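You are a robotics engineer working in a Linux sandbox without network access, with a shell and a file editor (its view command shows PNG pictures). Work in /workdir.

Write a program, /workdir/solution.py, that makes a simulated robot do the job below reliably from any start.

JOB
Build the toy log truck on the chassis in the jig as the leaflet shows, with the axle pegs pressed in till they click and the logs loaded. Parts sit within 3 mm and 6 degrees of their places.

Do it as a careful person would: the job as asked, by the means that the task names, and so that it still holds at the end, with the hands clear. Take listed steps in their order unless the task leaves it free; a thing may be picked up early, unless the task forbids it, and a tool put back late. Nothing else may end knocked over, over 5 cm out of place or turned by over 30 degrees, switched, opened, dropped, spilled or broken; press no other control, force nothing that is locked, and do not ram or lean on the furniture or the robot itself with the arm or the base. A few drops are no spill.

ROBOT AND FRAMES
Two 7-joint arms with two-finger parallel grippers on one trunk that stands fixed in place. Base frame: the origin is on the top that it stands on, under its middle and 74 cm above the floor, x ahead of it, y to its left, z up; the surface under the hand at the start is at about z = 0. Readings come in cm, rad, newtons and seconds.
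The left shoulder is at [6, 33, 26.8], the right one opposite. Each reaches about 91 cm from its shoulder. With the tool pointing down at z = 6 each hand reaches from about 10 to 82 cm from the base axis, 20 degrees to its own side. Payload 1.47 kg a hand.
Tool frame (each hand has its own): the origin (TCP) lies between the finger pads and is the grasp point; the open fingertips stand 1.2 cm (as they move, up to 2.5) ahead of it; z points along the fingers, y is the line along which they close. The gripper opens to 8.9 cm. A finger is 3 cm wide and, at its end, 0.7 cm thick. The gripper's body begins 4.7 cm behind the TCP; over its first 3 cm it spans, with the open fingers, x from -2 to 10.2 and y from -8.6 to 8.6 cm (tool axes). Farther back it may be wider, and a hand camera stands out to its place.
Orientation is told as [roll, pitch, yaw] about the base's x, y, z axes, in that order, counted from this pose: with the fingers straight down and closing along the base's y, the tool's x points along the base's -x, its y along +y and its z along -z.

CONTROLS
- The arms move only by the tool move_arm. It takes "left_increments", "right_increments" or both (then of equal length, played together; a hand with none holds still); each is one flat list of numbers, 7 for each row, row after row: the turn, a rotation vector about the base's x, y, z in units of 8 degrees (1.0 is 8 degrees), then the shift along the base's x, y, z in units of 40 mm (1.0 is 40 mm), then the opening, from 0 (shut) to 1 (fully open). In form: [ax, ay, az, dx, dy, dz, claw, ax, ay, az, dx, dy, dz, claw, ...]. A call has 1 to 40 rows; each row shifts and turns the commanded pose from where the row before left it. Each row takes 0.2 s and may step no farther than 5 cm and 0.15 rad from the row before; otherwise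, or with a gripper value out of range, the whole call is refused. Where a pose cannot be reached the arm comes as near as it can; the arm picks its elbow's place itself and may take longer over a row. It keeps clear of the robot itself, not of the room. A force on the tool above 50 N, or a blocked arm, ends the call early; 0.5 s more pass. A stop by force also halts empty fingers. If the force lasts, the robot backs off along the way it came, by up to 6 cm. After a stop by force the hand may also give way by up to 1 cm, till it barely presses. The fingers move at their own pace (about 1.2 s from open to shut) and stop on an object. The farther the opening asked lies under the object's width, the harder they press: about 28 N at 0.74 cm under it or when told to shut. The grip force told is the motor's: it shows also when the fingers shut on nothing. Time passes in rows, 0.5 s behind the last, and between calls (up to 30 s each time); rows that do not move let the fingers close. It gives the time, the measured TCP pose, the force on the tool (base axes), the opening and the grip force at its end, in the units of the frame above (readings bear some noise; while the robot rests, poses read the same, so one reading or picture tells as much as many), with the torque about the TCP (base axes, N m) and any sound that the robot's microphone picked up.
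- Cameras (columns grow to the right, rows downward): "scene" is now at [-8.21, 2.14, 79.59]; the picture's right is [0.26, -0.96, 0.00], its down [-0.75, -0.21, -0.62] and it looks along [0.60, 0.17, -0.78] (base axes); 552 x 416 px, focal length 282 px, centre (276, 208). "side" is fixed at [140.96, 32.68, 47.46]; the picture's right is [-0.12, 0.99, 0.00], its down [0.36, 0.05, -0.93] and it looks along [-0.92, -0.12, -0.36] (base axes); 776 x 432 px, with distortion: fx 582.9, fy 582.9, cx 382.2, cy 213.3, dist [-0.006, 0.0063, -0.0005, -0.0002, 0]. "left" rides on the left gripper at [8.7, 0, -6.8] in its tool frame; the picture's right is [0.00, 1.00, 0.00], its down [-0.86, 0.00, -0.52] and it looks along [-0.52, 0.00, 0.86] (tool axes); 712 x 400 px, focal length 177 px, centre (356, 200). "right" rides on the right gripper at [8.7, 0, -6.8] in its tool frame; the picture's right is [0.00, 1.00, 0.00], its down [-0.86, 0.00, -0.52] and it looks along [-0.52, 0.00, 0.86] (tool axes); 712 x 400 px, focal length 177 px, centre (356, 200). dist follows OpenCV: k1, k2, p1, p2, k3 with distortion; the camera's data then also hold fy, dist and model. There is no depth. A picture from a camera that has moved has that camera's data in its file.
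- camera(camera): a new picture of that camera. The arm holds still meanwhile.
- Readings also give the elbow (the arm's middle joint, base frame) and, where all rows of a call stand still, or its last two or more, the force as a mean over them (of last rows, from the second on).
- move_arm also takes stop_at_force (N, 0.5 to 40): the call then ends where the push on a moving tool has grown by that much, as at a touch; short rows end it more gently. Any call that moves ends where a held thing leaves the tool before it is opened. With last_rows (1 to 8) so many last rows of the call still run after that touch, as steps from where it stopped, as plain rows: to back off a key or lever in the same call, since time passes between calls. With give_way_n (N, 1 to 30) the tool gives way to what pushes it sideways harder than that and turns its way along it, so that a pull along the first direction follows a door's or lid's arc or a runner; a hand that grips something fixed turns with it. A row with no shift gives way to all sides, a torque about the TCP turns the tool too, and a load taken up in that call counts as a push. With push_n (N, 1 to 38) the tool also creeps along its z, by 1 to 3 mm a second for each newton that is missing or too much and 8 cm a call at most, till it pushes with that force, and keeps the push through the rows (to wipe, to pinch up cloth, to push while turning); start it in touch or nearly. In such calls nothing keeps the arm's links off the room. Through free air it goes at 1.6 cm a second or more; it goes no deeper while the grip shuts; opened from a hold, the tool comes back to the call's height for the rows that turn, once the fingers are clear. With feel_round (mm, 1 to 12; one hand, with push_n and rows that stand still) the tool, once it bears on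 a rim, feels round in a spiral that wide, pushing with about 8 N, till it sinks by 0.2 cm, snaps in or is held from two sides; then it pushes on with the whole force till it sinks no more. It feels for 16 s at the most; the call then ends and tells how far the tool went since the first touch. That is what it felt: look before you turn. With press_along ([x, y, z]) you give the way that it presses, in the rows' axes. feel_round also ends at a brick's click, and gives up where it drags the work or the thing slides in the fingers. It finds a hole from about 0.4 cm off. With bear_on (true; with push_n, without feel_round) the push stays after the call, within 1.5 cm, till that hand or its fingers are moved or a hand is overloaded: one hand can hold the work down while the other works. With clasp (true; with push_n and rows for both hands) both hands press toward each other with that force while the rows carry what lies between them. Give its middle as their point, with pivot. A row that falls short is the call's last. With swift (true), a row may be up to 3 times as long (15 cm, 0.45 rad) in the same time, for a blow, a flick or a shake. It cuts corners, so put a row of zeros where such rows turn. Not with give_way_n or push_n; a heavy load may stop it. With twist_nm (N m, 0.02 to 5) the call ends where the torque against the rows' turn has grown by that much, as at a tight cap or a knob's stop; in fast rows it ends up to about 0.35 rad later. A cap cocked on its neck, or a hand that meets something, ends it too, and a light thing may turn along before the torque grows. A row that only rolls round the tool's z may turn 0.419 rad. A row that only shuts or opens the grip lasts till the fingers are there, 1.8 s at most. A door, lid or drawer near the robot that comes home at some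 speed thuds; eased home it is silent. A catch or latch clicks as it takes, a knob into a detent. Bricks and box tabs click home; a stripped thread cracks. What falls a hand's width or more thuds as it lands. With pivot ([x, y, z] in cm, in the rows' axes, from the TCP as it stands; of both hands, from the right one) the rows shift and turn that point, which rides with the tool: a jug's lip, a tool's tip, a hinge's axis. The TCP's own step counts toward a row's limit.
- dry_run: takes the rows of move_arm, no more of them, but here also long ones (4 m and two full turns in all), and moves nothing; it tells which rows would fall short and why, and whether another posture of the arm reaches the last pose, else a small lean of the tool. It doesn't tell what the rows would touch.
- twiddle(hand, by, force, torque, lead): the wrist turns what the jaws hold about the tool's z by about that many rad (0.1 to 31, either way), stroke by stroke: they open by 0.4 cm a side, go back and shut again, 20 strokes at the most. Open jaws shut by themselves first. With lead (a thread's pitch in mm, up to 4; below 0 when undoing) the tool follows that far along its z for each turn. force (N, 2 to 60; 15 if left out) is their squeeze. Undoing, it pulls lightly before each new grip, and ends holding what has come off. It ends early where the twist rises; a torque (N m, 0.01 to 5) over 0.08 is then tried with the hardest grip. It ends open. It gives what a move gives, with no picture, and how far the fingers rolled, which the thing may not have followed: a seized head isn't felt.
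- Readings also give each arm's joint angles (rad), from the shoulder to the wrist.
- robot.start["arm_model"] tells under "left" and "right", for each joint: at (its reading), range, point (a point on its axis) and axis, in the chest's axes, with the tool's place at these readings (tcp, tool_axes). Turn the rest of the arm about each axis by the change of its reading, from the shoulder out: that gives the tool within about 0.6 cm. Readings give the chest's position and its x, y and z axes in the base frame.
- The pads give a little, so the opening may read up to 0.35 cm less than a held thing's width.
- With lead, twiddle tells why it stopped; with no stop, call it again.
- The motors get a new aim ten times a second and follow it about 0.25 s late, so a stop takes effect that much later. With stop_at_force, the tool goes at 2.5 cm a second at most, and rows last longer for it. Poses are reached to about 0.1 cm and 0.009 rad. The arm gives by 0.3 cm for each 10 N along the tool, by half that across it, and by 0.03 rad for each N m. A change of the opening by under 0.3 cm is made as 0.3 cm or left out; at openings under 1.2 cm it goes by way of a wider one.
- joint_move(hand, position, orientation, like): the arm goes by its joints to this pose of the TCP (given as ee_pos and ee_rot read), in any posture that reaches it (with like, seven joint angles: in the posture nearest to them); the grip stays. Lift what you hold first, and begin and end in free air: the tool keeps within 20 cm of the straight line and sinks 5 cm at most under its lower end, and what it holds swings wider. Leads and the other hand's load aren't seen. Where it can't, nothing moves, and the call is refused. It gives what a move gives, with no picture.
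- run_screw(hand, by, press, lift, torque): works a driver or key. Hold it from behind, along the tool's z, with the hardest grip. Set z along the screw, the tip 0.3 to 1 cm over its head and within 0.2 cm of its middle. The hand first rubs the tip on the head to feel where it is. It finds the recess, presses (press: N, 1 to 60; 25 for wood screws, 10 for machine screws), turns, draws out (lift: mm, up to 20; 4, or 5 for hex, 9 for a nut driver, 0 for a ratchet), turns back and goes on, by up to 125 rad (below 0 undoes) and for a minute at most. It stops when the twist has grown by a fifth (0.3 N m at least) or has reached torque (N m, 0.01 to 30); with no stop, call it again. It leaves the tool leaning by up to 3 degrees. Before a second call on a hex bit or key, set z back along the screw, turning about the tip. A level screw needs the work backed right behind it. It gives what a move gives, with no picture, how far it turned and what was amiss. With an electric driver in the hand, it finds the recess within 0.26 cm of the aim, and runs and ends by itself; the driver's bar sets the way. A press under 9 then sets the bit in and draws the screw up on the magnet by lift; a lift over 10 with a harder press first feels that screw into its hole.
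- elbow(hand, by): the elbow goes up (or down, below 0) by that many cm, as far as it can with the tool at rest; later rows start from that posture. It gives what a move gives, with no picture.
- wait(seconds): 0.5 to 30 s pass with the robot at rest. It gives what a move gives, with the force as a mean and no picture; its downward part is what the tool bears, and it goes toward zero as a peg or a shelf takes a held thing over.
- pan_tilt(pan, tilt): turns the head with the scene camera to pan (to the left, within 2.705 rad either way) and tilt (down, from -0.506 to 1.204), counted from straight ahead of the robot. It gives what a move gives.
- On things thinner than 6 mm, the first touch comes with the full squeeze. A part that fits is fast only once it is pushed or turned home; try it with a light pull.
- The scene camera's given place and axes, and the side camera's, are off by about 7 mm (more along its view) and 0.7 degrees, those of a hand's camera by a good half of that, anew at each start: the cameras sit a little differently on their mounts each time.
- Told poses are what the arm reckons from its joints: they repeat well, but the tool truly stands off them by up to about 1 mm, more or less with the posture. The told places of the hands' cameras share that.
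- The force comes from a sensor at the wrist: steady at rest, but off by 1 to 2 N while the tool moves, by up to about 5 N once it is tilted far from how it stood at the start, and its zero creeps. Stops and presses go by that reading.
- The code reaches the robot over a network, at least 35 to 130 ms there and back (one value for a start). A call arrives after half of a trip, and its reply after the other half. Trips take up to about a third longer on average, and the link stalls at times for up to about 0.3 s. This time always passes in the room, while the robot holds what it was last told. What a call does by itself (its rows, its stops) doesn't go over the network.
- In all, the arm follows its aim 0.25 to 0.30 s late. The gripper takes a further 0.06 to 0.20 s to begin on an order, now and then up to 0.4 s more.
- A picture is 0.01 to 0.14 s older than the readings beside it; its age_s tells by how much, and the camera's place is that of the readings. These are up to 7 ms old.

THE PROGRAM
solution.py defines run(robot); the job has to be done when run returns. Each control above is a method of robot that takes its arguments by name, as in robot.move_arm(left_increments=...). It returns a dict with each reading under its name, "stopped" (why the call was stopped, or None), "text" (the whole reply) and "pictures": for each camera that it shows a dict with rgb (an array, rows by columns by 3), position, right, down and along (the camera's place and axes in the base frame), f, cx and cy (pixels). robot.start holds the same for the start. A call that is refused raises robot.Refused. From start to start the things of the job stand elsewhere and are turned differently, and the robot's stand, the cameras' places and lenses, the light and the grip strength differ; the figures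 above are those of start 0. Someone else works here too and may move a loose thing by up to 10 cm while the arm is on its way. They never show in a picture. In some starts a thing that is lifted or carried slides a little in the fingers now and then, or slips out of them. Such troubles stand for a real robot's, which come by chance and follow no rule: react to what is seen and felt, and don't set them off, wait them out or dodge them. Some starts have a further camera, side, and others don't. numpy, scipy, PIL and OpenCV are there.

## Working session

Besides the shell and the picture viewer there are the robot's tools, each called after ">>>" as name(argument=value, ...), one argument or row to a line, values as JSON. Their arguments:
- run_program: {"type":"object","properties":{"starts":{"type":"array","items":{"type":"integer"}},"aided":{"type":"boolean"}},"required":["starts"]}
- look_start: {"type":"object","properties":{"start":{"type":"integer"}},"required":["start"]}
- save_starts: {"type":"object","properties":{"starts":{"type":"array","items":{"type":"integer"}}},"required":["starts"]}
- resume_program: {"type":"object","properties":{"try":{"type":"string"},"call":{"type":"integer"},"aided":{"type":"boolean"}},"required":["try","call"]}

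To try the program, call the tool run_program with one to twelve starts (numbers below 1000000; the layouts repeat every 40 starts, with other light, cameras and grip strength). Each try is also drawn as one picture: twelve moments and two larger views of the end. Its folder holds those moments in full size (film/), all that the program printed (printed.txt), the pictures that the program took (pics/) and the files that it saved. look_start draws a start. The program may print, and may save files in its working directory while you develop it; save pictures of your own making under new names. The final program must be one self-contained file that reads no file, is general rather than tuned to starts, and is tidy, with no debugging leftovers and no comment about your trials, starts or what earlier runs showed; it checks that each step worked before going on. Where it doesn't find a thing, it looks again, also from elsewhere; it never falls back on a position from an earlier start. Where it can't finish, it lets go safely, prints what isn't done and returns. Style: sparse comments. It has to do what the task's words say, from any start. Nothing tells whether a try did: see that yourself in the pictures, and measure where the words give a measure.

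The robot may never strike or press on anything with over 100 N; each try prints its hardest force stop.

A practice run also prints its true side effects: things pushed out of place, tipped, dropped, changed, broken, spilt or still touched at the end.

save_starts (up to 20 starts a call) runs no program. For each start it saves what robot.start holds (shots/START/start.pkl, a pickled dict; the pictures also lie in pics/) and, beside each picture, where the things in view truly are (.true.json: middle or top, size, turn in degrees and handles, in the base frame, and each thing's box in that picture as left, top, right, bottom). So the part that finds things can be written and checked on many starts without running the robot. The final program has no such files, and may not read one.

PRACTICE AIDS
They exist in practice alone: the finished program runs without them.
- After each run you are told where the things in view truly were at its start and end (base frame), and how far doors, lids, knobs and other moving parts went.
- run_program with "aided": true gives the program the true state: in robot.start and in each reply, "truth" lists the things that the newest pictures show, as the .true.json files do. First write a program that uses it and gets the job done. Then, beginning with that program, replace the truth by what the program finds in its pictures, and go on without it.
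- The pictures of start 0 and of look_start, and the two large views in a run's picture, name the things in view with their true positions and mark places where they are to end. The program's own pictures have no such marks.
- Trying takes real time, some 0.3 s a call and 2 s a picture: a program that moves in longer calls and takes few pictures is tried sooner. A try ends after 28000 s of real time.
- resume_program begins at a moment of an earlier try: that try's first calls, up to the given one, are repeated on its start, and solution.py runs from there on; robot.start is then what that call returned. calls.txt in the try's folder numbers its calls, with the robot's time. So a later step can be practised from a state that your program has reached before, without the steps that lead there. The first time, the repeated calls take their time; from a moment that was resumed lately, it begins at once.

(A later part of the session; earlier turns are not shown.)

```bash
cd /workdir && cat -n dev/g_cell.py dev/g_stand.py
```

```text
     1	
     2	
     3	# ---------------------------------------------------------------- the bench as the robot knows it
     4	
     5	# The leaflet stands behind the board.
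     6	BEHIND = box('table', (-45, -22), (-24, 24), (0, 24))
     7	# Places (TCP, heading, lean) from which the hand camera takes in the board.
     8	OVERVIEW = [((2, 4, 27), -90, 25), ((3, 0, 17), -15, 25), ((2, -4, 15), -80, -12),
     9	            ((4, 2, 16), -165, 0), ((0, -12, 18), -90, 35)]
    10	ELSEWHERE = [(12, -28), (-10, -32), (16, 0), (10, 30), (-12, 34), (0, -50), (0, 50)]
    11	TALLEST = 7.0
    12	
    13	
    14	def layer(height):
    15	    return box('table', (-99, 99), (-99, 99), (0, height))
    16	
    17	
    18	def faint(kind, T):
    19	    """Whether it is a log on the truck, where it stands out little from the wood round it."""
    20	    return kind == 'log' and T[2, 3] > DECK
    21	
    22	
    23	class Part:
    24	    def __init__(self, kind, T):
    25	        self.kind, self.pose = kind, T
    26	        self.step, self.lost_at, self.locked, self.searches = None, None, False, 0
    27	
    28	    @property
    29	    def middle(self):
    30	        return apply(self.pose, skin(self.kind)[2])
    31	
    32	    @property
    33	    def astray(self):
    34	        """Whether it lies neither in a holder nor on the truck."""
    35	        return self.pose is not None and self.step is None and not in_holder(self.kind, self.pose)
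    36	
    37	    def lose(self):
    38	        if self.pose is not None:
    39	            self.lost_at, self.pose, self.step = self.middle, None, None
    40	
    41	
    42	class Cell:
    43	    """The arm, its camera, and where the jig and the parts are."""
    44	
    45	    def __init__(self, robot):
    46	        self.robot = robot
    47	        self.arm = Arm(robot, 'left')
    48	        self.parts = [Part(kind, T) for kind, places in HOLDERS.items() for T in places] + [Part('cab', None)]
    49	        self.jig, self.surveyed, self.white = np.eye(4), False, 255.0
    50	        self.load, self.held, self.pinch, self.width, self.askew = None, None, None, 0.0, 0.0
    51	
    52	    def part_solids(self, without=None):
    53	        return [s for p in self.parts if p.pose is not None and p is not without and p is not self.load
    54	                for s in placed(SHAPES[p.kind], p.pose)]
    55	
    56	    def taken(self, kind, T):
    57	        return any(p.kind == kind and p.pose is not None and near(kind, p.pose, T, 1, 20) for p in self.parts)
    58	
    59	    def obstacles(self, without=None):
    60	        return JIG + BEHIND + self.part_solids(without)
    61	
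    62	    def scenery(self, view, without=None):
    63	        """All that a view should show besides the jig and one part."""
    64	        solids = self.part_solids(without) + placed(gripper(view.width), view.tool)
    65	        if self.load and self.load is not without:
    66	            solids += placed(SHAPES[self.load.kind], view.tool @ self.held)
    67	        return solids
    68	
    69	    def snap(self):
    70	        view = View(self.robot.camera(camera=self.arm.hand)['pictures'][self.arm.hand])
    71	        view.told, view.width = self.arm.told, self.arm.width
    72	        return self.locate_view(view, self.jig)
    73	
    74	    def locate_view(self, view, jig):
    75	        view.tool = inv(jig) @ view.told
    76	        view.eye, view.white = view.tool @ self.arm.camera, self.white
    77	        return view
    78	
    79	    def fit_jig(self, view, prior, reaches):
    80	        return fit(LANDMARKS, np.eye(4), [(view, FITTINGS + self.scenery(view))], prior, reaches, spacing=3.5)
    81	
    82	    def look(self):
    83	        """Takes a picture and trims the arm's frame by what it shows of the jig."""
    84	        view = self.snap()
    85	        error, view.support = self.fit_jig(view, belief(0.04, 0.07), (2, 1.5))
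    86	        self.arm.frame = self.jig @ error
    87	        return self.locate_view(view, self.arm.frame)
    88	
    89	    def see(self, part, T, views, prior, reaches=(4, 2, 1.5)):
    90	        scenes = [(view, JIG + self.scenery(view, part)) for view in views]
    91	        return fit(SHAPES[part.kind], T, scenes, prior, reaches, 1.5, faint(part.kind, T))
    92	
    93	    def calibrate(self, views):
    94	        """Finds the jig's pose and the camera's seat on the hand from several views."""
    95	        arm, seat = self.arm, self.arm.camera
    96	        self.surveyed = False
    97	        for reaches in ((8, 4, 2), (2, 1.5)):
    98	            sights = []
    99	            for view in views:
   100	                error, view.support = self.fit_jig(self.locate_view(view, self.jig), belief(1, 2), reaches)
   101	                if view.support > 0.3:
   102	                    sights.append((view.told, inv(view.eye) @ error))
   103	            if len(sights) < 3:
   104	                raise Setback('the jig does not look as it should')
   105	
   106	            def misfit(x):
   107	                jig, camera = nudged(self.jig, x[:6]), nudged(seat, x[6:])
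   108	                errors = [offset(told @ camera @ seen, jig) / np.repeat([0.03, 0.002], 3) for told, seen in sights]
   109	                return np.concatenate(errors + [x[6:] / np.repeat([0.6, 0.012], 3)])
   110	            best = least_squares(misfit, np.zeros(12), loss='soft_l1', f_scale=2.0, x_scale='jac')
   111	            self.note('misfit', None, None, None, np.median(np.abs(best.fun)), None)
   112	            if np.median(np.abs(best.fun)) > 3:
   113	                raise Setback('the views of the jig disagree')
   114	            self.jig, arm.camera = nudged(self.jig, best.x[:6]), nudged(seat, best.x[6:])
   115	        arm.frame, self.surveyed = self.jig, True
   116	        return [self.locate_view(view, self.jig) for view in views]
   117	
   118	    def survey(self, rough):
   119	        """Finds the jig from close by, given its rough pose."""
   120	        arm = self.arm
   121	        self.jig = arm.frame = rough
   122	        place, heading, lean = OVERVIEW[0]
   123	        arm.swing(pose(place + 6 * Z, hand_axes(heading, lean)))
   124	        self.travel(pose(place, hand_axes(heading, lean)))
   125	        view = self.snap()
   126	        self.white = view.white = white_level(view)
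   127	        error, support = self.fit_jig(view, belief(2, 3), (14, 8, 4, 2))
   128	        if support < 0.3:
   129	            raise Setback('the jig does not look as it should')
   130	        self.jig = arm.frame = self.jig @ error
   131	        return self.overview()
   132	
   133	    def overview(self):
   134	        """Views of the whole board. They fix the jig's pose, at first and again if it has slid."""
   135	        views = []
   136	        for place, heading, lean in OVERVIEW:
   137	            self.travel(pose(place, hand_axes(heading, lean)))
   138	            views.append(self.look())
   139	        return views if self.surveyed and np.median([view.support for view in views]) > 0.7 else self.calibrate(views)
   140	
   141	    def look_at(self, place):
   142	        """Views of a place from three sides, as far as the arm can get there."""
   143	        arm, views, room = self.arm, [], Room(self.obstacles())
   144	        arm.opening = FULL_WIDTH
   145	        heading = heading_of(arm.from_shoulder(place))
   146	        turns = [hand_axes(heading, lean) for lean in (0, 20, 35, 50)]
   147	        eyes = [place * (1, 1, 0) + about(Z, heading + side) @ (radius, 0, height)
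   148	                for side in range(0, 360, 30) for radius in (6, 11, 17) for height in (20, 26, 34)]
   149	        tools = np.array([pose(eye - turn @ arm.camera[:3, 3], turn) for eye in eyes for turn in turns])
   150	        cameras = tools @ arm.camera
   151	        sights = place - cameras[:, :3, 3]
   152	        right, down, ahead = (sights[:, None] @ cameras[:, :3, :3])[:, 0].T
   153	        costs = awkwardness(arm, tools) / 3 + (norm(sights, axis=1) / 22) ** 2 + (right / ahead) ** 2
   154	        costs[(down > 0.15 * ahead) | (down < -0.8 * ahead) | (arm.strain(tools)[0] > 0.96) | arm.cramped(tools)] = np.inf
   155	        while len(views) < 3 and np.isfinite(costs.min()):
   156	            best = costs.argmin()
   157	            costs[best] = np.inf
   158	            if room.spare(hand_points(FULL_WIDTH) + hand_points(2.0), [shifted(tools[best], -3 * Z)], 0) >= 0:
   159	                self.travel(tools[best])
   160	                views.append(self.look())
   161	                costs += 4 * np.exp(-(angle(sights, sights[best]) / 25) ** 2)
   162	        return views
   163	
   164	    def evidence(self, part, views):
   165	        return [Evidence(view, JIG + self.scenery(view, part), part.kind) for view in views]
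   166	
   167	    def recognise(self, part, place, views, evidence, hints=()):
   168	        """The best supported pose of a part near a place."""
   169	        kind, room = part.kind, Room(JIG + self.part_solids(part))
   170	        seats = HOLDERS.get(kind, []) + [goal for own, goal in STEPS if own == kind]
   171	        guesses = [T for T in seats if norm(T[:2, 3] - place[:2]) < 4 and not self.taken(kind, T)]
   172	        guesses += [*hints, *likely_poses(evidence, kind, place, room)[:40 if kind == 'cab' else 8]]
   173	        best, most = None, 0.0
   174	        for T in guesses:
   175	            T, support = self.see(part, T, views, belief(1, 15), (10, 8, 5, 3, 1.5) if kind == 'cab' else (5, 3, 1.5))
   176	            support *= np.clip(cover(evidence, kind, T[None])[0] / 0.12, 0, 1)
   177	            seated = any(near(kind, T, seat, 3.6 if kind == 'peg' else 1.2, 25) for seat in seats)
   178	            resting = -0.4 < room.gaps(apply(T, part_points(kind))).min() < 0.7
   179	            support *= not self.taken(kind, T) and (seated or resting)
   180	            if support > most:
   181	                best, most = T, support
   182	            if most > 0.8:
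   183	                break
   184	        return best, most
   185	
   186	    def search(self, part, views, xs, ys):
   187	        """Takes a closer look at whatever resembles the part in some views."""
   188	        kind, evidence = part.kind, self.evidence(part, views)
   189	        places = likely_places(evidence, kind, xs, ys, 3) if views else []
   190	        leads = [(*self.recognise(part, place, views, evidence), place) for place in places]
   191	        for T, support, place in sorted(leads, key=lambda lead: -lead[1]):
   192	            place, hints = (apply(T, skin(kind)[2]), [T]) if support > 0.45 else (place, [])
   193	            close = self.look_at(place)
   194	            if len(close) > 1:
   195	                T, support = self.recognise(part, place, close, self.evidence(part, close), hints)
   196	                self.note('found', part, T, np.eye(4), support, close[0])
   197	                if support > 0.62 or support > 0.5 and (kind == 'cab' or faint(kind, T)):
   198	                    part.pose = T
   199	                    return True
   200	        return False
   201	
   202	    def find(self, part, views):
   203	        if part.lost_at is not None:
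   204	            x, y, _ = part.lost_at
   205	            if self.search(part, self.look_at(part.lost_at), (max(x - 9, -22), x + 9), (y - 9, y + 9)):
   206	                return True
   207	        if self.search(part, views, (-22, 26), (-42, 42)):
   208	            return True
   209	        for x, y in ELSEWHERE:
   210	            if self.search(part, self.look_at(np.array([x, y, 2.0])), (x - 20, min(x + 20, 26)), (y - 20, y + 20)):
   211	                return True
   212	        part.searches += 1
   213	        return False
   214	
   215	    def is_there(self, part, views):
   216	        """Whether the part is where it is thought to be, by these views or else by closer ones."""
   217	        return part.locked or self.bear_out(part, views) or self.bear_out(part, self.look_at(part.middle) or views)
   218	
   219	    def bear_out(self, part, views):
   220	        """Whether the views agree with the part's pose, as far as they can show it."""
   221	        solids = placed(SHAPES[part.kind], part.pose)
   222	        if sum(len(Edges(view, solids, JIG + self.scenery(view, part), 1).weight) for view in views) < 15:
   223	            return True
   224	        seen, support = self.see(part, part.pose, views, belief(0.15, 1 if part.kind == 'log' else 3), (3, 2, 1.5))
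   225	        self.note('stock' if len(views) > 1 else 'done', part, seen, part.pose, support, views[0])
   226	        enough = 0.34 if faint(part.kind, part.pose) and len(views) > 1 else 0.45
   227	        return support > enough and near(part.kind, seen, part.pose, PLAY[part.kind], 6)
   228	
   229	    def holding(self):
   230	        return self.arm.squeeze > 5 and -0.45 < self.arm.width - self.width < 0.45 + self.askew
   231	
   232	    def check_grip(self):
   233	        if self.load and not self.holding():
   234	            part, self.load = self.load, None
   235	            part.pose = self.arm.pose @ self.held
   236	            part.lose()
   237	            raise Setback(f'the {part.kind} slipped out of the fingers')
   238	
   239	    def go(self, path, pace=4.0, touch=None):
   240	        """Follows the poses; only with `touch` may the move end early, which it then tells."""
   241	        through = self.arm.move(path, pace, touch)
   242	        self.check_grip()
   243	        if not through and not touch:
   244	            raise Setback('the hand was stopped on its way')
   245	        return through
   246	
   247	    def travel(self, target, rise=None):
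   248	        """Goes up, across and down to a pose, high enough to stay clear of everything."""
   249	        arm = self.arm
   250	        start = arm.target if rise is None else shifted(arm.target, rise)
   251	        room = Room(self.obstacles() + layer(TALLEST))
   252	        widths = {arm.width} if self.load else {arm.width, arm.opening}
   253	        groups = [(points, need + 1.0) for width in widths for points, need in hand_points(round(width, 1))]
   254	        if self.load:
   255	            groups.insert(0, (apply(self.held, part_points(self.load.kind)), 0.8))
   256	        for height in max(start[2, 3], target[2, 3]) + np.arange(0, 25, 1.5):
   257	            ends = arm.raised(start, height), arm.raised(target, height)
   258	            path = [ends[0]] + [arm.within_reach(T) for T in arm.between(*ends)]
   259	            fine = [T for p, q in zip(path, path[1:]) for T in (p, nudged(p, offset(q, p) / 2))] + path[-1:]
   260	            if room.spare(groups, fine[1:-1], 0.0) >= 0:
   261	                break
   262	        if self.load and all(part.pose is not None for part in self.parts):
   263	            path = self.lowered(fine, groups, start[2, 3], target[2, 3])
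   264	        self.go([start] + path, 2.6 if self.load else 4.0)
   265	        if arm.crooked(1.4 if self.load else 0.7):
   266	            self.straighten()
   267	        left = (arm.target - target)[:3, 3]
   268	        if norm(left) > 0.01:
   269	            self.go([shifted(target, left * min(0.5 / norm(left), 1)), target])
   270	
   271	    def lowered(self, path, groups, first, last):
   272	        """A path between two heights, let down where there is room, so that a part that slips does not fall far."""
   273	        solids = self.obstacles() + layer(BOARD + 2)
   274	        for part in self.parts:
   275	            if part.astray and part is not self.load:
   276	                # A loose part may have been moved since it was seen.
   277	                solids += turned('table', [(0, 15), (TALLEST, 15)], pose(part.middle * (1, 1, 0)))
   278	        room, places = Room(solids), np.array(path)[:, :3, 3]
   279	        drops = np.zeros(len(path))
   280	        for i, T in enumerate(path):
   281	            floor = first if i == 0 else last if T is path[-1] else min(first, last)
   282	            for drop in np.arange(0.75, T[2, 3] - floor + 0.01, 0.75):
   283	                if room.spare(groups, [shifted(T, -drop * Z)], 0.0) < 0:
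   284	                    break
   285	                drops[i] = drop
   286	        drops = (drops + np.maximum(norm(places[:, None] - places, axis=-1) - 2.5, 0)).min(1)
   287	        return [shifted(T, -drop * Z) for T, drop in zip(path, drops)]
   288	
   289	    def straighten(self):
   290	        """Brings the elbow back up, since it wanders as the hand goes to and fro."""
   291	        arm = self.arm
   292	        above = shifted(arm.target, Z * np.interp(arm.target[2, 3], (0, 12, 22, 27), (17, 5, 5, 0)))
   293	        if arm.strain(above)[0] < 0.95:
   294	            self.go([above])
   295	            with contextlib.suppress(self.robot.Refused):
   296	                arm.swing(above)
   297	            self.check_grip()
   298	
   299	    def note(self, *args):
   300	        pass
   301	
   302	
   303	# ---------------------------------------------------------------- the leaflet's stand
   304	
   305	# The stand is a V of printed sheet and foot plate. Its frame: y along the fold, z out of it, the sheet toward -x.
   306	STAND = (placed(box('paper', (0, 0.3), (-21.1, 21.1), (-30.5, 0)), pose(turn=about(Y, 30)))
   307	         + placed(box('paper', (-0.3, 0), (-21.1, 21.1), (-19.5, 0)), pose(turn=about(Y, -30))))
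   308	STAND_MIDDLE = np.array([-2.8, 0, -11.3])
   309	# Toppled, it rests like a tent on its two open edges. One finger then fits into the fold's end and one on top.
   310	TENT = pose(20.2 * Z, about(Y, 19))
   311	FOLD_GRIP, FOLD_WIDTH = pose((0, -19.6, -1.4), np.column_stack([X, -Z, Y])), 2.7
   312	LEVEL_WRIST = (1.0, 2.1, -0.7)
   313	# How dark the leaflet's nine drawings are, in rows from the fold.
   314	DRAWINGS = (0.3, 1.2, 1.3), (0.5, 0.3, 0.45), (1.4, 0.75, 0.55)
   315	
   316	
   317	def likely_tents(view, count):
   318	    """Poses of the toppled stand that put the drawings where a view shows ink, the best first."""
   319	    u, s = (a.ravel() for a in np.meshgrid(np.arange(-20, 20.1, 2.5), np.arange(1.5, 29.6, 2.5)))
   320	    ink = sum(dark * np.exp(-((u - 14 * j + 13.5) / 4.75) ** 2 - ((s - 8.63 * i - 4.87) / 2.55) ** 2)
   321	              for (i, j), dark in np.ndenumerate(DRAWINGS))
   322	    light, warmth, _ = np.moveaxis(tone(view.rgb), -1, 0)
   323	    image = gaussian_filter(warmth - light, view.f[0] / view.eye[2, 3])
   324	    sheet = apply(TENT, np.outer(u, Y) - np.outer(s, about(Y, 30) @ Z))
   325	    places, found = np.array(list(itertools.product(range(-40, 26, 2), range(-50, 51, 2), [0]))), []
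   326	    for yaw in range(0, 360, 8):
   327	        seen = view.sample(view.project(places[:, None] + sheet @ about(Z, yaw).T)[0], image)
   328	        match = (seen @ unit(ink - ink.mean())) / (seen.std(1) + 0.03)
   329	        found.append((match.max(), pose(places[match.argmax()], about(Z, yaw)) @ TENT))
   330	    return [T for _, T in sorted(found, key=lambda lead: -lead[0])[:count]]
   331	
   332	
   333	def upright(T):
   334	    """The pose on the bench under T, with its x toward the same side."""
   335	    return pose(T[:3, 3] * (1, 1, 0), about(Z, heading_of(T[:3, 0])))
   336	
   337	
   338	class Stand:
   339	    """Where the stand lies toppled over the board, the right hand holds it aside. Poses are in the base frame."""
   340	
   341	    def __init__(self, robot):
   342	        self.robot, self.arm = robot, Arm(robot, 'right')
   343	        self.jig, self.pose, self.home, self.aloft = None, None, None, False
   344	
   345	    def view_of(self, picture):
   346	        view = View(picture)
   347	        view.eye = inv(self.jig) @ view.eye
   348	        return view
   349	
   350	    def measure(self, view, guesses):
   351	        """Takes the best of the fits from some guesses in the jig's frame, and tells whether it is a good one."""
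   352	        scenes = [(view, JIG + placed(gripper(self.arm.width), inv(self.jig) @ self.arm.pose))]
   353	        T, support = max((fit(STAND, T, scenes, belief(3, 6), (14, 8, 4, 2), 4) for T in guesses),
   354	                         key=lambda found: found[1])
   355	        self.note('stand', None, self.jig @ T, np.eye(4), support, None)
   356	        self.pose = self.jig @ T
   357	        return support > 0.66
   358	
   359	    def covers_board(self, picture, jig):
   360	        self.jig = jig
   361	        view = self.view_of(picture)
   362	        toppled = self.measure(view, likely_tents(view, 5))
   363	        x, y, _ = apply(inv(jig) @ self.pose, surface(STAND, 3)).T
   364	        return toppled and ((np.abs(x) < 17) & (np.abs(y) < 35)).any()
   365	
   366	    def look(self):
   367	        """Goes over the stand and tells whether it finds it lying there."""
   368	        arm = self.arm
   369	        arm.move([upright(self.pose) @ pose((-5, -10, 42), hand_axes(180))])
   370	        view = self.view_of(self.robot.camera(camera=arm.hand)['pictures'][arm.hand])
   371	        return self.measure(view, [inv(self.jig) @ self.pose]) or self.measure(view, likely_tents(view, 5))
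   372	
   373	    def holding(self):
   374	        return self.arm.squeeze > 5 and abs(self.arm.width - FOLD_WIDTH) < 0.6
   375	
   376	    def lane(self, tool):
   377	        """The way into the fold's end: a pose with the fingers still down, one with them level, and the rest."""
   378	        high, *rest = (shifted(tool @ pose((0, 0.8, -back)), up * Z) for back, up in ((8, 12), (8, 0), (0, 0)))
   379	        return pose([*high[:2, 3], 42], DOWN), high, rest
   380	
   381	    def way_up(self):
   382	        """Poses that tip the stand about the sheet's edge, since it would sag in the fingers otherwise,
   383	        and poses that then lift it and turn it about the shoulder to the right side."""
   384	        edge, tilt = self.pose @ pose(about(Y, 30) @ Z * -30.5), np.degrees(np.arcsin(-self.pose[2, 0]))
   385	        tipping = [edge @ pose(turn=about(Y, turn)) @ inv(edge) @ self.pose @ FOLD_GRIP
   386	                   for turn in np.linspace(0, 5 - tilt, 4)]
   387	        tipping.append(shifted(tipping[-1], (0.4, 0, 3)))
   388	        path = [shifted(tipping[-1], (out, 0, up)) for out, up in ((0, 0), (0.6, 7), (9, 13))]
   389	        pivot, turns = pose(self.arm.shoulder), np.linspace(0, -10 - heading_of(path[0][:3, 2]), 21)
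   390	        return tipping, path + [pivot @ pose(turn=about(Z, turn)) @ inv(pivot) @ path[-1] for turn in turns[1:]]
   391	
   392	    def lift(self):
   393	        arm = self.arm
   394	        if not self.look():
   395	            raise Setback('the leaflet stand is not where it was')
   396	        self.home = self.pose if self.home is None else self.home
   397	        tipping, path = self.way_up()
   398	        above, high, lane = self.lane(tipping[0])
   399	        arm.move([above])
   400	        arm.swing(high, LEVEL_WRIST)
   401	        if arm.move(lane + tipping[:1], touch=6):
   402	            arm.grip(0)
   403	        self.aloft = all(self.holding() and arm.move(*leg) for leg in ((tipping, 0.6), (path, 1.5))) and self.holding()
   404	        if not self.aloft:
   405	            self.set_down()
   406	            raise Setback('the leaflet stand could not be lifted off the board')
   407	
   408	    def set_down(self):
   409	        """Brings the stand back along its way up, lets go, and tells whether it lies where it should."""
   410	        arm, (tipping, path) = self.arm, self.way_up()
   411	        nearest = np.argmin([norm((T - arm.pose)[:3, 3]) for T in path])
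   412	        if self.holding() and arm.move(path[nearest::-1], 1.5):
   413	            arm.move(tipping[::-1], 0.5, touch=12)
   414	        arm.grip(FULL_WIDTH)
   415	        self.aloft = False
   416	        above, high, lane = self.lane(arm.target)
   417	        arm.move(lane[::-1] + [high], 2.0)
   418	        arm.swing(above)
   419	        return self.look()
   420	
   421	    def resting_place(self, solids):
   422	        """The pose nearest to where the stand lay in which it is clear of some solids and of the robot's feet."""
   423	        for foot in (self.arm.shoulder[:2], (0, 0), self.arm.shoulder[:2] * (1, -1)):
   424	            solids = solids + turned('hand', [(0, 6.4), (5, 6.4)], pose((*foot, 0)))
   425	        tent, points = TENT @ pose(STAND_MIDDLE), surface(solids, 1.0)
   426	        corners = apply(inv(upright(tent)) @ TENT, surface(STAND, 50))
   427	        footprint = Room(box('paper', *np.transpose([corners.min(0), corners.max(0)])))
   428	        points, shifts = points[points[:, 2] > BOARD + 0.8], np.arange(-10, 10.1, 0.5)
   429	        for x, y, turn in sorted(itertools.product(shifts, shifts, range(-24, 25, 4)),
   430	                                 key=lambda move: np.hypot(*move[:2]) + abs(move[2]) / 20):
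   431	            T = upright(self.home @ pose(STAND_MIDDLE)) @ pose((x, y, 0), about(Z, turn))
   432	            if footprint.gaps(apply(inv(T), points), 2.0, False).min() > 0.9:
   433	                return T @ inv(upright(tent)) @ TENT
   434	        return self.home
   435	
   436	    def put_back(self, solids):
   437	        self.pose = self.resting_place(solids)
   438	        # The head's bracket juts out ahead, low over the bench.
   439	        self.arm.read(self.robot.pan_tilt(pan=-1.2, tilt=0.9))
   440	        found = self.set_down()
   441	        self.arm.park()
   442	        off = norm((apply(self.pose, STAND_MIDDLE) - apply(self.home, STAND_MIDDLE))[:2])
   443	        if not found or off > 5:
   444	            print(f'The leaflet stand lies {off:.1f} cm from its place.' if found else 'The leaflet stand is not back.')
   445	
   446	    def note(self, *args):
   447	        pass
```

```bash
cd /workdir && sed -n 1,300p dev/h_job.py
```

```text
# ---------------------------------------------------------------- handling parts

# How far before its release a part can first touch something, and the push (N) that seats it.
LEAD = {'wheel': 0.5, 'peg': 2.1, 'cab': 1.4, 'stake': 1.15, 'log': 2.4}
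PUSH = {'wheel': 3, 'peg': 7, 'cab': 7, 'stake': 7, 'log': 2}
# A peg is let go with its tip in the chassis, and then pressed home from behind.
PEG_STANDS_OUT = 1.3
SPOTS_AT_HAND = [(0, -11.5), (0, 11.5), (-15, -10), (-15, 10), (-8, -11.5), (-8, 11.5), (8, 11.2), (-15, 20),
                 (11.3, 10.5), (-16, -18)]
SPOTS_ASIDE = [(-15.5, 0), (-14.5, -29.5), (9, -29.5), (-16, -11.5), (-16, 11.5)]
Plan = collections.namedtuple('Plan', 'cost approach grip width pinch room end options')


def standing_out(T, goal):
    """How far a peg that is in line with its hole stands out of it."""
    x, y, out = apply(inv(goal), T[:3, 3])
    return out if np.hypot(x, y) < 0.9 and angle(T[:3, 2], goal[:3, 2]) < 25 and -0.5 < out < 3.6 else np.inf


def release_poses(kind, goal):
    if kind == 'log':
        return [(shifted(goal, h * Z), 3 * h) for h in (0.1, 0.4, 0.7, 1.0, 1.3, 1.6)]
    return [(shifted(goal, PEG_STANDS_OUT * goal[:3, 2]) if kind == 'peg' else goal, 0)]


def aims(kind, goal):
    """Shifts of the aim to try one after another."""
    if kind in ('wheel', 'log'):
        return [np.copysign(0.03, goal[1, 3]) * n * Y for n in (0.7, 2.7, -1.3, 0.7, 4.7, -3.3, 1.7, -0.3, -5)]
    axis, first = (Y, -Z) if kind == 'peg' else (Z, -Y)
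    rings = (0, [0]), (0.13, (0, 180, 60, 240, 120, 300)), (0.26, range(0, 1080, 108))
    return [radius * about(axis, turn) @ first for radius, turns in rings for turn in turns]


def resting_poses(kind, spot):
    """Poses in which a part can be left on a spot of the board, with their costs."""
    if kind == 'cab':
        faces = (np.eye(3), 0), (about(Y, -90), 8), (about(X, 90), 8), (about(X, -90), 8)
        turns = [(about(Z, yaw) @ face, cost + (yaw % 180 != 0)) for face, cost in faces for yaw in range(0, 360, 45)]
    else:
        yaws = {'stake': range(0, 360, 30), 'peg': range(0, 360, 45)}.get(kind, range(0, 180, 45))
        turns = [(about(Z, yaw) @ about(Y, 90), 0) for yaw in yaws] + [(np.eye(3), 0)] * (kind == 'wheel')
    options = []
    for turn, cost in turns:
        points = part_points(kind) @ turn.T
        low, high = points.min(0), points.max(0)
        options.append((pose([*spot - (low + high)[:2] / 2, BOARD - low[2]], turn), cost))
    return options


def lies(kind, T):
    """Whether a round part is down on the board, so that it can't fall over."""
    return kind != 'cab' and T[2, 3] < BOARD + 1.2


class Hand(Cell):
    """Takes parts and puts them in."""

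    def __init__(self, robot):
        super().__init__(robot)
        self.doubt, self.dice = 0.0, np.random.default_rng(0)

    def station(self, part, options, room, lying=None):
        held, widths, _, _ = grips(part.kind)
        return Station(self.arm, part.kind, options, held, widths, self.obstacles(part), room, lying)

    def plan(self, part, options, room=ROOM_TO_TAKE):
        """The best way to move a part to one of some poses. With room to turn, the shutting fingers turn it first."""
        held, widths, pinches, costs = grips(part.kind)
        pivot = pose(apply(part.pose, PINCHES[part.kind][0][0]))
        starts = [(pivot @ pose(turn=about(Z, turn)) @ inv(pivot) @ part.pose, abs(turn) / 10 + 4 * (room == LEAST_ROOM))
                  for turn in ((-30, -15, 15, 30) if room == ROOM_TO_TURN else (0,))]
        taking, leaving = self.station(part, starts, room, part.pose), self.station(part, options, ROOM_TO_LEAVE)
        found = cheapest([taking, leaving], costs + self.doubt * self.dice.random(len(costs)))
        if found:
            cost, g, (first, last) = found
            approach = inv(part.pose) @ taking.poses[first] @ held[g]
            return Plan(cost, approach, held[g], widths[g], pinches[g], room, leaving.poses[last], options)

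    def replan(self, options):
        """The best of some poses for the held part, as it now sits in the fingers."""
        station = Station(self.arm, self.load.kind, options, inv(self.held)[None], np.array([self.arm.width]),
                          self.obstacles(), ROOM_TO_LEAVE)
        found = cheapest([station], np.zeros(1))
        if not found:
            raise Setback(f'the {self.load.kind} sits badly in the fingers')
        return station.poses[found[2][0]]

    def plan_to_leave(self, part, stops):
        """As `plan`, for a move that need not be exact."""
        lifted = [(shifted(T, 0.6 * Z), cost + 2.4) for T, cost in stops if lies(part.kind, T)]
        rooms = ROOM_TO_TAKE, ROOM_TO_TURN if part.kind == 'cab' else LEAST_ROOM
        plans = [self.plan(part, stops + lifted, room) for room in rooms if stops]
        return min(filter(None, plans), key=lambda plan: plan.cost, default=None)

    def rests(self, part, spots):
        """The resting poses on some spots in which a part is clear of everything."""
        room = Room([s for s in self.obstacles(part) if PAINTS[s[3]] != 'board'])
        gaps = [(T, cost, room.gaps(apply(T, part_points(part.kind)), 2.5, False).min())
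                for spot in spots for T, cost in resting_poses(part.kind, spot)]
        return [(T, cost + 2.5 - gap) for T, cost, gap in gaps if gap > 0.7]

    def detour(self, part, options):
        """The best move to a stop, on the board or in a holder, from which the part gets on more easily."""
        kind, costs = part.kind, grips(part.kind)[3]
        holders = [(T, 0) for T in HOLDERS.get(kind, []) if kind in ('wheel', 'stake') and not self.taken(kind, T)]
        places = holders + self.rests(part, SPOTS_AT_HAND)
        stands = [(T, 5) for T, _ in places if kind != 'cab' and not lies(kind, T)]
        direct, onward = (self.station(part, ends, ROOM_TO_LEAVE) for ends in (options, options + stands))
        stops, least = [], np.inf
        for T, cost in places:
            stations = [self.station(part, [(T, 0)], ROOM_TO_TAKE), onward if lies(kind, T) else direct]
            found = cheapest(stations, costs, 400, least + 4 if lies(kind, T) else np.inf)
            if found:
                stops.append((T, cost + 2 * found[0] + 3))
                least = min(least, found[0]) if lies(kind, T) else least
        return self.plan_to_leave(part, stops)

    def take(self, part, plan):
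        arm, kind, start = self.arm, part.kind, part.pose
        arm.opening = min(plan.width + plan.room, FULL_WIDTH)
        tool = start @ plan.approach
        self.travel(shifted(tool, 4.5 * way_out(tool)))
        view = self.look()
        seen, support = self.see(part, start, [view], belief(0.15, 3))
        self.note('pick', part, seen, start, support, view)
        if support < 0.42 or not near(kind, seen, start, 0.4, 7):
            part.lose()
            raise Setback(f'the {kind} is not where it was')
        if part.astray or kind == 'log':
            start = self.see(part, start, [view], belief(0.06, 1) if part.astray else belief((0.01, 0.01, 0.2), 0.2, start))[0]
        tool = start @ plan.approach
        if not self.go([shifted(tool, 2 * way_out(tool)), tool], touch=10) and norm((arm.pose - tool)[:3, 3]) > 0.25:
            raise Setback(f'the fingers met something at the {kind}')
        arm.settle(tool, 0.1, 1)
        if norm((arm.pose - tool)[:3, 3]) > 0.5:
            raise Setback(f'the hand does not get to the {kind}')
        arm.grip(plan.width - 0.9)
        self.width, self.askew = plan.width, 2.8 * (plan.room == ROOM_TO_TURN)
        if not self.holding():
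            part.lose()
            raise Setback(f'the fingers did not get hold of the {kind}')
        # The pads centre the part between them and leave it as it lay in their plane.
        self.held = nudged(np.eye(4), offset(inv(arm.pose) @ tool, np.eye(4)) * (1, 0, 1, 0, 1, 0)) @ inv(plan.grip)
        self.load, self.pinch, part.step = part, plan.pinch, None
        if self.askew:
            view, turn = self.look(), offset(arm.pose @ self.held, start)
            fits = [self.see(part, nudged(start, share * turn), [view], belief((0.6, 0.6, 0.15), (3, 3, 6)), (8, 5, 3, 1.5))
                    for share in (0, 0.33, 0.67, 1)]
            self.held = inv(view.tool) @ max(fits, key=lambda fit: fit[1])[0]
            for T, support in fits: self.note('askew', part, T, start, support, view)

    def way_off(self, part):
        """The shift that frees a part from where it was taken."""
        for kind, goal in STEPS:
            if kind == part.kind == 'peg' and np.isfinite(standing_out(part.pose, goal)):
                return (4.2 - standing_out(part.pose, goal)) * goal[:3, 2]
        return (LEAD[part.kind] + 1.0) * Z

    def check_load(self):
        """Looks how the part sits in the fingers, and tells whether it has slid there."""
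        view, part = self.look(), self.load
        T, up = view.tool @ self.held, way_out(view.tool)
        pinch = pose(apply(T, self.pinch), np.column_stack([np.cross(view.tool[:3, 1], up), view.tool[:3, 1], up]))
        shape, scenes = placed(SHAPES[part.kind], inv(pinch) @ T), [(view, JIG + self.scenery(view, part))]
        best, support = fit(shape, pinch, scenes, belief((0.04, 0.05, 0.1), (0.5, 2, 0.5), pinch), (4, 2, 1.5), 1.5, True)
        self.note('held', part, best @ inv(pinch) @ T, T, support, view)
        loose, most = belief((0.08, 0.03, 0.5), (0.5, 12, 0.5), pinch), max(support + 0.12, 0.55)
        for drop, pitch in itertools.product((0, 0.5, 1), (0, -10, 10, -22, 22)) if support < 0.75 else [(0, 0)]:
            seen, support = fit(shape, pinch, scenes, loose, (6, 3, 1.5), 1.5, True, pinch @ pose(-drop * Z, about(Y, pitch)))
            support -= 0.03 * drop + 0.002 * abs(pitch)
            if support > most:
                best, most = seen, support
        best = best @ inv(pinch) @ T
        self.held = inv(view.tool) @ best
        slid = not near(part.kind, best, T, 0.25, 3.5)
        if slid:
            self.note('SLID', part, best, T, most, view)
        return slid

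    def creep(self, tool, back, unloaded, limit):
        """Pushes on in short steps till the pose, a click or the force limit, and tells what is left.

        On a level way the hand keeps in line; going down it follows what guides it sideways.
        """
        arm, eased = self.arm, 0
        for _ in range(30):
            error, force = offset(tool, arm.pose)[:3], arm.force - unloaded
            left, push = -error @ back, force @ back
            guided = back[2] > 0.5 and norm(force[:2]) > 2.5 and eased < 6
            self.note('creep', self.load, arm.pose, tool, push, None)
            if left < 0.05 or push > limit and not guided or arm.clicked:
                break
            aside = 0.03 * (force - push * back) * guided if back[2] > 0.5 else 0.7 * (error + left * back)
            step = 0 if push > limit else 0.15 if push > limit - 5 else 0.25
            eased += push > limit
            self.go([shifted(arm.target, np.clip(aside, -0.15, 0.15) - step * back)])
        return left

    def put(self, part, end, options):
        """Carries the held part over and seats it, trying round the aim where it does not go in."""
        arm, kind, lead = self.arm, part.kind, LEAD[part.kind]
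        back = end[:3, 2] if kind == 'peg' else Z
        apart = {'wheel': 0.8, 'log': -0.1}.get(kind, 0) * np.sign(round(end[1, 3], 1)) * Y
        self.travel(shifted(end, (lead + 1.3) * back + apart) @ inv(self.held), self.way_off(part))
        clear, tries = lead + 0.25, aims(kind, end)
        for _ in range(len(tries)):
            if self.check_load():
                if clear < lead:
                    self.go([shifted(arm.target, 2.5 * back)], 0.4)
                end, clear, tries = self.replan(options), lead + 0.25, aims(kind, end)
                self.travel(shifted(end, (lead + 1.3) * back + apart) @ inv(self.held))
                self.check_load()
            tool = shifted(end, tries.pop(0) + apart * (kind == 'log')) @ inv(self.held)
            before = shifted(tool, clear * back)
            self.go([before])
            arm.settle(before, 0.2 if kind == 'log' else np.where(np.abs(back) > 0.5, 0.2, 0.06))
            unloaded, beyond = arm.force, 0.15 * (kind not in ('peg', 'log'))
            self.go([shifted(arm.target, -(clear + beyond) * back)], 0.25, touch=min(PUSH[kind] + 2, 5))
            left = self.creep(shifted(tool, -2 * beyond * back), back, unloaded, PUSH[kind]) - 2 * beyond
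            self.note('insert', part, arm.pose @ self.held, end, left, None)
            if left < (0.9 if kind == 'log' else 0.27):
                return self.let_go(arm.pose @ self.held)
            clear = min(left + 0.45, lead + 0.25) if kind == 'peg' else lead + 0.25
            self.go([shifted(tool, (clear if clear < lead else lead + 0.8) * back)], 0.5)
        self.go([shifted(tool, (lead + 1.3) * back)], 0.4)
        raise Setback(f'the {kind} does not go in')

    def let_go(self, T):
        arm = self.arm
        self.go([shifted(arm.target, np.clip((arm.pose - arm.target)[:3, 3], -0.5, 0.5) * (norm(arm.force) > 2.5))])
        arm.grip(max(self.width, arm.width) + ROOM_TO_LEAVE)
        self.load.pose, self.load = T, None
        self.go([shifted(arm.target, s * way_out(arm.target)) for s in (1, 5)])

    def press(self, part, goal):
        """Pushes a started peg home with the side of the shut fingers."""
        arm, out = self.arm, goal[:3, 2]
        tool = pose(goal[:3, 3] + 2.6 * out + (finger_reach(0) - 1.3) * Z, hand_axes(-90))
        arm.grip(0)
        above = shifted(tool, 2.6 * out + 4 * Z)
        if norm((above - arm.target)[:3, 3]) > 8:
            self.travel(above)
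        self.go(arm.between(arm.target, above) + [shifted(tool, 2.6 * out)], touch=10)
        unloaded = arm.force
        self.go([shifted(tool, (PEG_STANDS_OUT + 0.1) * out)], 0.3, touch=5)
        left = self.creep(shifted(tool, (PEG_STANDS_OUT + 0.1) * out), out, unloaded, 8)
        for _ in range(4 if left < 0.3 else 0):
            left = self.creep(shifted(tool, -0.6 * out), out, unloaded, 15)
            part.locked = arm.clicked
            if part.locked or left < 0.5:
                break
            self.go([shifted(arm.target, -0.15 * out)])
        if part.locked:
            self.go([shifted(arm.target, -0.15 * out)])
        self.note('pressed', part, arm.pose, tool, part.locked, None)
        self.go([shifted(arm.pose, 0.6 * out)], 0.5)
        self.go([shifted(arm.target, 0.5 * out + 5 * Z)])
        arm.grip(4.0)
        if part.locked:
            part.pose = goal
        else:
            part.lose()
            raise Setback('the peg did not click')

    def seat(self, part, plan, goal):
        """Puts a part in at a goal, presses it home if it is a peg, and looks whether it sits there."""
        if plan:
            self.take(part, plan)
            self.put(part, plan.end, plan.options)
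        if part.kind == 'peg':
            self.press(part, goal)
        part.pose = goal
        if not self.is_there(part, [self.look()]):
            part.lose()
            raise Setback(f'the {part.kind} does not sit in its place')

    def park(self, part, plan):
        if not plan:
            self.shove(part)
            raise Setback(f'the {part.kind} could not be taken where it lay')
        for T in HOLDERS.get(part.kind, []):
            if near(part.kind, plan.end, T, 0.1, 1):
                return self.seat(part, plan._replace(options=[(T, 0)]), T)
        self.take(part, plan)
        end = self.replan(plan.options) if self.askew else plan.end
        self.set_down(end @ inv(self.held), self.way_off(part))
        views = self.look_at(part.middle) or [self.look()]
        part.pose, support = self.see(part, part.pose, views, belief(0.4, 5), (8, 4, 2, 1.5))
        self.note('aside', part, part.pose, end, support, None)
        if support < 0.62:
            part.lose()
            raise Setback(f'the {part.kind} did not stay where it was put')

    def pushes(self, part):
        """Clear level shifts after which a part can be gripped, as (heading, length), the best first."""
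        points, others = apply(part.pose, part_points(part.kind)), Room(self.obstacles(part))
        least, found = np.minimum(others.gaps(points), 0) - 0.12, []
```

```bash
cd /workdir && sed -n 301,530p dev/h_job.py; cat dev/z_debug.py; cat tmp/ed.py
```

```text
        for heading in heading_of(part.pose[:3, 2]) + np.arange(0, 360, 22.5):
            for length in range(1, 10):
                shift = length * about(Z, heading) @ X
                if (others.gaps(points + shift) < least).any() or part.middle[0] + shift[0] > BENCH_EDGE - 5:
                    break
                grip = length % 3 == 0 and cheapest([self.station(part, [(shifted(part.pose, shift), 0)], ROOM_TO_TAKE)],
                                                    grips(part.kind)[3], 100)
                if grip:
                    found.append((grip[0] + 0.3 * length + self.doubt * self.dice.random(), heading, length))
        return [push[1:] for push in sorted(found)]

    def stroke(self, part, heading, length):
        """The first and last pose of the shut fingers for a push, if there is room for it."""
        way, hand = about(Z, heading) @ X, hand_points(0)
        others, own = Room(self.obstacles(part)), Room(placed(SHAPES[part.kind], part.pose))
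        floor, strokes = apply(part.pose, part_points(part.kind))[:, 2].min(), []
        for turn, lean, roll, side in itertools.product(range(0, 360, 90), (0, 20, -20, 40, -40), (0, 20, -20, 35, -35),
                                                        0.7 * np.arange(-3, 4)):
            tool = pose(turn=hand_axes(heading + turn, lean) @ about(X, roll))
            tips = apply(tool, hand[0][0])
            low = tips[tips[:, 2] < tips[:, 2].min() + 1]
            place = np.r_[(part.middle - low.mean(0) + side * np.cross(Z, way))[:2], floor + 0.25 - low[:, 2].min()]
            if awkwardness(self.arm, shifted(tool, place)) < 20 and own.gaps(tips + place, 1, False).min() < -0.3:
                while own.gaps(tips + place, 1, False).min() < 0.35:
                    place -= 0.2 * way
                ends = np.array([shifted(tool, place + s * way) for s in (0, length + 0.5)])
                strokes.append((awkwardness(self.arm, ends).sum() + 2 * side ** 2 + 2 * (turn % 180 == 0), ends))
        for cost, ends in sorted(strokes, key=lambda stroke: stroke[0]):
            path = [shifted(ends[0], s * way) for s in np.linspace(0, length + 0.5, length + 2)]
            if cost < 40 and others.spare(hand, path + [shifted(T, h * Z) for T in ends for h in (2, 4)], 0) >= 0:
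                return ends

    def shove(self, part):
        """Pushes a hemmed-in part out into the open."""
        arm = self.arm
        for heading, length in self.pushes(part) if part.astray else []:
            ends = self.stroke(part, heading, length)
            if ends is not None:
                self.note('shove', part, ends[1], ends[0], heading, None)
                arm.opening = 0
                self.travel(shifted(ends[0], 4 * Z))
                arm.grip(0)
                if self.go([ends[0]], touch=6):
                    self.go([ends[1]], touch=6)
                part.pose = shifted(part.pose, (arm.pose - ends[0])[:3, 3] * (1, 1, 0))
                self.go([shifted(arm.pose, -0.4 * about(Z, heading) @ X + h * Z) for h in (0, 5)])
                part.lose()
                return

    def put_aside(self, other, part, options):
        """Moves a part to where it leaves room for another one's move."""
        lying = other.pose
        plans = [self.plan_to_leave(other, self.rests(other, [spot])) for spot in SPOTS_ASIDE
                 if norm(other.middle[:2] - spot) > 2]
        best, least = None, np.inf
        for plan in sorted(filter(None, plans), key=lambda plan: plan.cost):
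            if plan.cost < least:
                other.pose = plan.end
                after = self.plan(part, options)
                other.pose, cost = lying, plan.cost + (after.cost if after else 99)
                if cost < least:
                    best, least = plan, cost
        self.park(other, best)

    def set_down(self, tool, rise=None):
        self.travel(shifted(tool, 1.5 * Z), rise)
        self.go([shifted(tool, -0.3 * Z)], 0.3, touch=4)
        self.let_go(self.arm.pose @ self.held)

    def unload(self):
        """Lays down whatever is in the hand, as it is held, on a free spot of the board."""
        part, tool = self.load, self.arm.target
        points = apply(tool @ self.held, part_points(part.kind))
        lowest = min(points[:, 2].min(), apply(tool, hand_points(self.width)[0][0])[:, 2].min())
        room = Room(self.part_solids())
        spot = max(SPOTS_AT_HAND[:2], key=lambda spot: room.gaps(np.array([[*spot, 3.0]]), 5.0, False)[0])
        self.set_down(shifted(tool, [*spot - points.mean(0)[:2], BOARD - lowest]))
        part.lose()


# ---------------------------------------------------------------- the job

ATTEMPTS = 6
# Costs of a plan: one that is taken at once, and one above which things are rather moved first.
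EASY, AWKWARD = 6, 14


class Job(Hand):
    def __init__(self, robot):
        super().__init__(robot)
        self.stand, self.pans = Stand(robot), itertools.cycle((0.2, 0.6, -0.2))
        self.pictures = [robot.start['pictures'][name] for name in ('scene', 'left', 'right')]

    def missing(self):
        done = {part.step for part in self.parts}
        return [step for step in range(len(STEPS)) if step not in done]

    def in_the_way(self, part, goal, within):
        kind = part.kind
        shapes = [placed(SHAPES[kind], T) for T in (part.pose, goal, shifted(goal, 5 * goal[:3, 2] * (kind == 'peg')))]
        room = Room(sum(shapes, []))
        return [other for other in self.parts if other is not part and other.astray
                and room.gaps(apply(other.pose, part_points(other.kind)), within, False).min() < within]

    def prepare(self, part, goal, options):
        """A plan to put a part in, after moving its neighbours or itself where that makes it easier."""
        plan = self.plan(part, options)
        for other in self.in_the_way(part, goal, 7.0):
            if not plan or plan.cost > AWKWARD:
                self.put_aside(other, part, options)
                plan = self.plan(part, options)
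        for _ in range(3):
            detour = (not plan or plan.cost > AWKWARD) and self.detour(part, options)
            if not detour or plan and 2 * plan.cost < detour.cost:
                break
            self.park(part, detour)
            plan = self.plan(part, options)
        if not plan:
            self.shove(part)
            raise Setback(f'the {part.kind} could not be put in from where it lay')
        return plan

    def choose(self, kind, goal, options):
        """The nearest part of a kind that is easy to put in, else the nearest one."""
        spare = sorted((p for p in self.parts if p.kind == kind and p.step is None and p.pose is not None),
                       key=lambda p: norm((p.pose - goal)[:3, 3]))
        if not spare:
            raise Setback(f'no {kind} is to be found')
        for part in spare if len(spare) > 1 and norm((spare[0].pose - goal)[:3, 3]) > 3.6 else []:
            plan = self.plan(part, options)
            if plan and plan.cost < (EASY if kind == 'log' else AWKWARD):
                return part
        return min(spare, key=lambda p: kind == 'wheel' and abs(p.pose[2, 2]) > 0.7 and p.pose[2, 3] < DECK)

    def do(self, step):
        kind, goal = STEPS[step]
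        options = release_poses(kind, goal)
        part = self.choose(kind, goal, options)
        for other in self.in_the_way(part, goal, 3.0):
            self.put_aside(other, part, options)
        started = kind == 'peg' and standing_out(part.pose, goal) < PEG_STANDS_OUT + 0.35
        self.seat(part, None if started else self.prepare(part, goal, options), goal)
        part.step = step

    def clear_hand(self):
        arm = self.arm
        if self.load and self.holding():
            self.unload()
        if self.load:
            self.load.lose()
        self.load = None
        if arm.squeeze > 5:
            arm.grip(arm.width + ROOM_TO_LEAVE)
        if arm.pose[2, 3] < 15:
            arm.move([shifted(arm.target, 3 * way_out(arm.target))], 1.0)
            arm.move([arm.raised(arm.target, 16)])
        if arm.cramped(arm.pose):
            arm.park()
        arm.opening = FULL_WIDTH

    def take_stock(self, views):
        """Checks that every part is where it is thought to be, and finds those that are not."""
        for part in self.parts:
            if part.pose is not None and not self.is_there(part, views):
                part.lose()
        for part in self.parts:
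            if part.pose is None and part.searches < 3 and self.find(part, views) and part.kind != 'peg':
                for step in self.missing():
                    if STEPS[step][0] == part.kind and near(part.kind, part.pose, STEPS[step][1], PLAY[part.kind], 6):
                        part.pose, part.step = STEPS[step][1], step

    def fresh_pictures(self):
        """Pictures of the bench with the arm out of the way, and the head turned elsewhere each time."""
        self.arm.park()
        self.robot.pan_tilt(pan=next(self.pans), tilt=0.9)
        return [self.robot.camera(camera=name)['pictures'][name] for name in ('scene', 'left')]

    def find_board(self):
        """The jig's rough pose, once the other arm and the leaflet's stand are out of the way."""
        if not self.stand.aloft:
            self.stand.arm.park()
            pictures, self.pictures = self.pictures or self.fresh_pictures(), None
            jig = rough_jig(pictures)
            if not self.stand.covers_board(pictures[0], jig):
                return jig
            self.arm.park()
            self.stand.lift()
        return rough_jig(self.fresh_pictures())

    def build(self):
        """Works through the steps, and takes stock after each setback and at the end."""
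        setbacks, sure = {}, False
        while not sure or self.missing():
            step = (self.missing() + [len(STEPS)])[0]
            try:
                if not sure:
                    self.clear_hand()
                    self.take_stock(self.overview() if self.surveyed else self.survey(self.find_board()))
                    sure = True
                else:
                    self.doubt = 0.7 * setbacks.get(step, 0)
                    self.do(step)
                    sure = bool(self.missing())
            except (Setback, self.robot.Refused) as trouble:
                print(f'Setback: {trouble}')
                self.note('SETBACK ' + str(trouble), None, None, None, 0, None)
                sure, setbacks[step] = False, setbacks.get(step, 0) + 1
                if setbacks[step] >= ATTEMPTS:
                    return

    def finish(self):
        for _ in range(2):
            try:
                self.clear_hand()
                self.arm.move([self.arm.raised(self.arm.target, 25)])
                if self.stand.aloft:
                    self.arm.park()
                    self.stand.put_back(placed(JIG + self.part_solids(), self.jig))
                break
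            except (Setback, self.robot.Refused) as trouble:
                print(f'Setback: {trouble}')
        missing = [STEPS[step][0] for step in self.missing()]
        print('Not in place: ' + ', '.join(f'{missing.count(kind)} x {kind}' for kind in SHAPES if kind in missing)
              if missing else 'The truck is built.')


import pickle, time, traceback, os
np.set_printoptions(precision=2, suppress=True, linewidth=200)
class Logger:
    def __init__(s, robot):
        s.robot=robot; s.start=robot.start; s.Refused=robot.Refused; s.n=-1;s.f=open('log.pkl','wb');s.add(('start',{},s.pack(robot.start))); s.truth=robot.start.get('truth'); s.t=0
        s.out=open('notes.txt','w')
    def pack(s,r):
        r=dict(r)
        if r.get('pictures'): r['pictures']={k:{**v,'rgb':cv2.imencode('.png',np.array(v['rgb']))[1]} for k,v in r['pictures'].items()}
        return r
    def say(s,*a): print(f'[{s.n} {s.t:.0f}s]',*a,file=s.out,flush=True)
    def __getattr__(s,name):
        def call(**k):
            try: r=getattr(s.robot,name)(**k)
            except s.Refused as e:
                s.add((name,k,{'refused':str(e)})); s.say('REFUSED',name,e); raise
            s.add((name,k,s.pack(r))); s.t=r.get('t',s.t)
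            if r.get('truth'): s.truth=r['truth']
            if name!='camera':
                extra=[l for l in r['text'].split('\n') if l and not l.startswith(('left_','right_','chest','head pan','t:','left joints','stopped in row'))]
                extra=[l for l in extra if not l.startswith(('stops so far','right joints'))]
                if extra: s.say('TEXT',name,*extra)
                if r.get('stopped') and 'as much as was asked' not in r['stopped']: s.say('STOP',r['stopped'])
            return r
        return call
    def add(s,e): s.n+=1;pickle.dump(e,s.f);s.f.flush()
class Debug(Job):
    def note(s,tag,part,T,ref,value,view):
        r=s.robot;a=s.arm
        if T is None: return r.say(tag,f'{value:.2f}')
        d=offset(T,ref)
        if r.truth and part and view is not None:
            m=apply(T,skin(part.kind)[2]);own=[(apply(inv(s.jig),t['centre'])-m,t['tilt'],t['yaw']) for t in r.truth if part.kind in t['name'].replace('log truck','') and 'centre' in t]
            if own: e,tilt,yaw=min(own,key=lambda o:norm(o[0]));tag+=f' <{e[0]:.2f} {e[1]:.2f} {e[2]:.2f} t{tilt:.0f} y{yaw-45:.0f}>'
        r.say(tag,part.kind if part else '-',d[:3],np.degrees(d[3:]).round(1),f'{value:.2f}',*(['F',a.force.round(1),'w',a.width] if view is None else ['jig',offset(inv(s.jig)@a.frame,np.eye(4))[:3],f'{view.support:.2f}']))
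    def take(s,part,plan):
        start,grip,width=part.pose,plan.approach,plan.width;T=start@grip;st,bd,tw=s.arm.strain(T);pt=apply(inv(grip),plan.pinch)
        s.robot.say('TAKE',part.kind,start[:3,3],f'px {pt[0]:.2f} depth {finger_reach(width)-pt[2]:.2f} head {np.degrees(np.arctan2(T[1,0],T[0,0])):.0f} lean {np.degrees(np.arcsin(T[2,0])):.0f} roll {np.degrees(np.arcsin(T[2,1])):.0f} st {st:.2f} bend {bd:.2f} tw {np.degrees(tw):.0f} cost {plan.cost:.1f} w {width} room {plan.room}')
        super().take(part,plan)
    def calibrate(s,views):
        ok=super().calibrate(views)
        s.robot.say('JIG',s.jig[:3,3].round(2).tolist(),np.degrees(rotvec(s.jig)),'cam',s.arm.camera[:3,3],np.array([v.support for v in views]))
        return ok
    def overview(s):
        v=super().overview();s.robot.say('OVERVIEW',np.array([x.support for x in v]));return v
def run(robot):
    r=Logger(robot); t0=time.time()
    try:
        job=Debug(r)
        job.stand.note=lambda tag,p,T,ref,v,view:r.say(tag,T[:3,3],np.degrees(rotvec(T)),f'{v:.2f}')
        job.build()
        job.finish()
        r.say('END',job.missing(),job.jig[:3,3].round(2).tolist(),np.degrees(rotvec(job.jig)))
    except Exception: r.say(traceback.format_exc());print(traceback.format_exc()[-200:])
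    finally:
        import resource;r.say('real',round(time.time()-t0),'MB',resource.getrusage(0).ru_maxrss//1000)
def sub(f,a,b,n=1):
    f='/workdir/dev/'+f;s=open(f).read();assert s.count(a)==n,(f,a,s.count(a));open(f,'w').write(s.replace(a,b))
def swap(f,a,b,new):
    f='/workdir/dev/'+f;s=open(f).read();assert s.count(a)==1,(a,s.count(a));i=s.index(a);j=s.index(b,i) if b else len(s);open(f,'w').write(s[:i]+new+s[j:])
```

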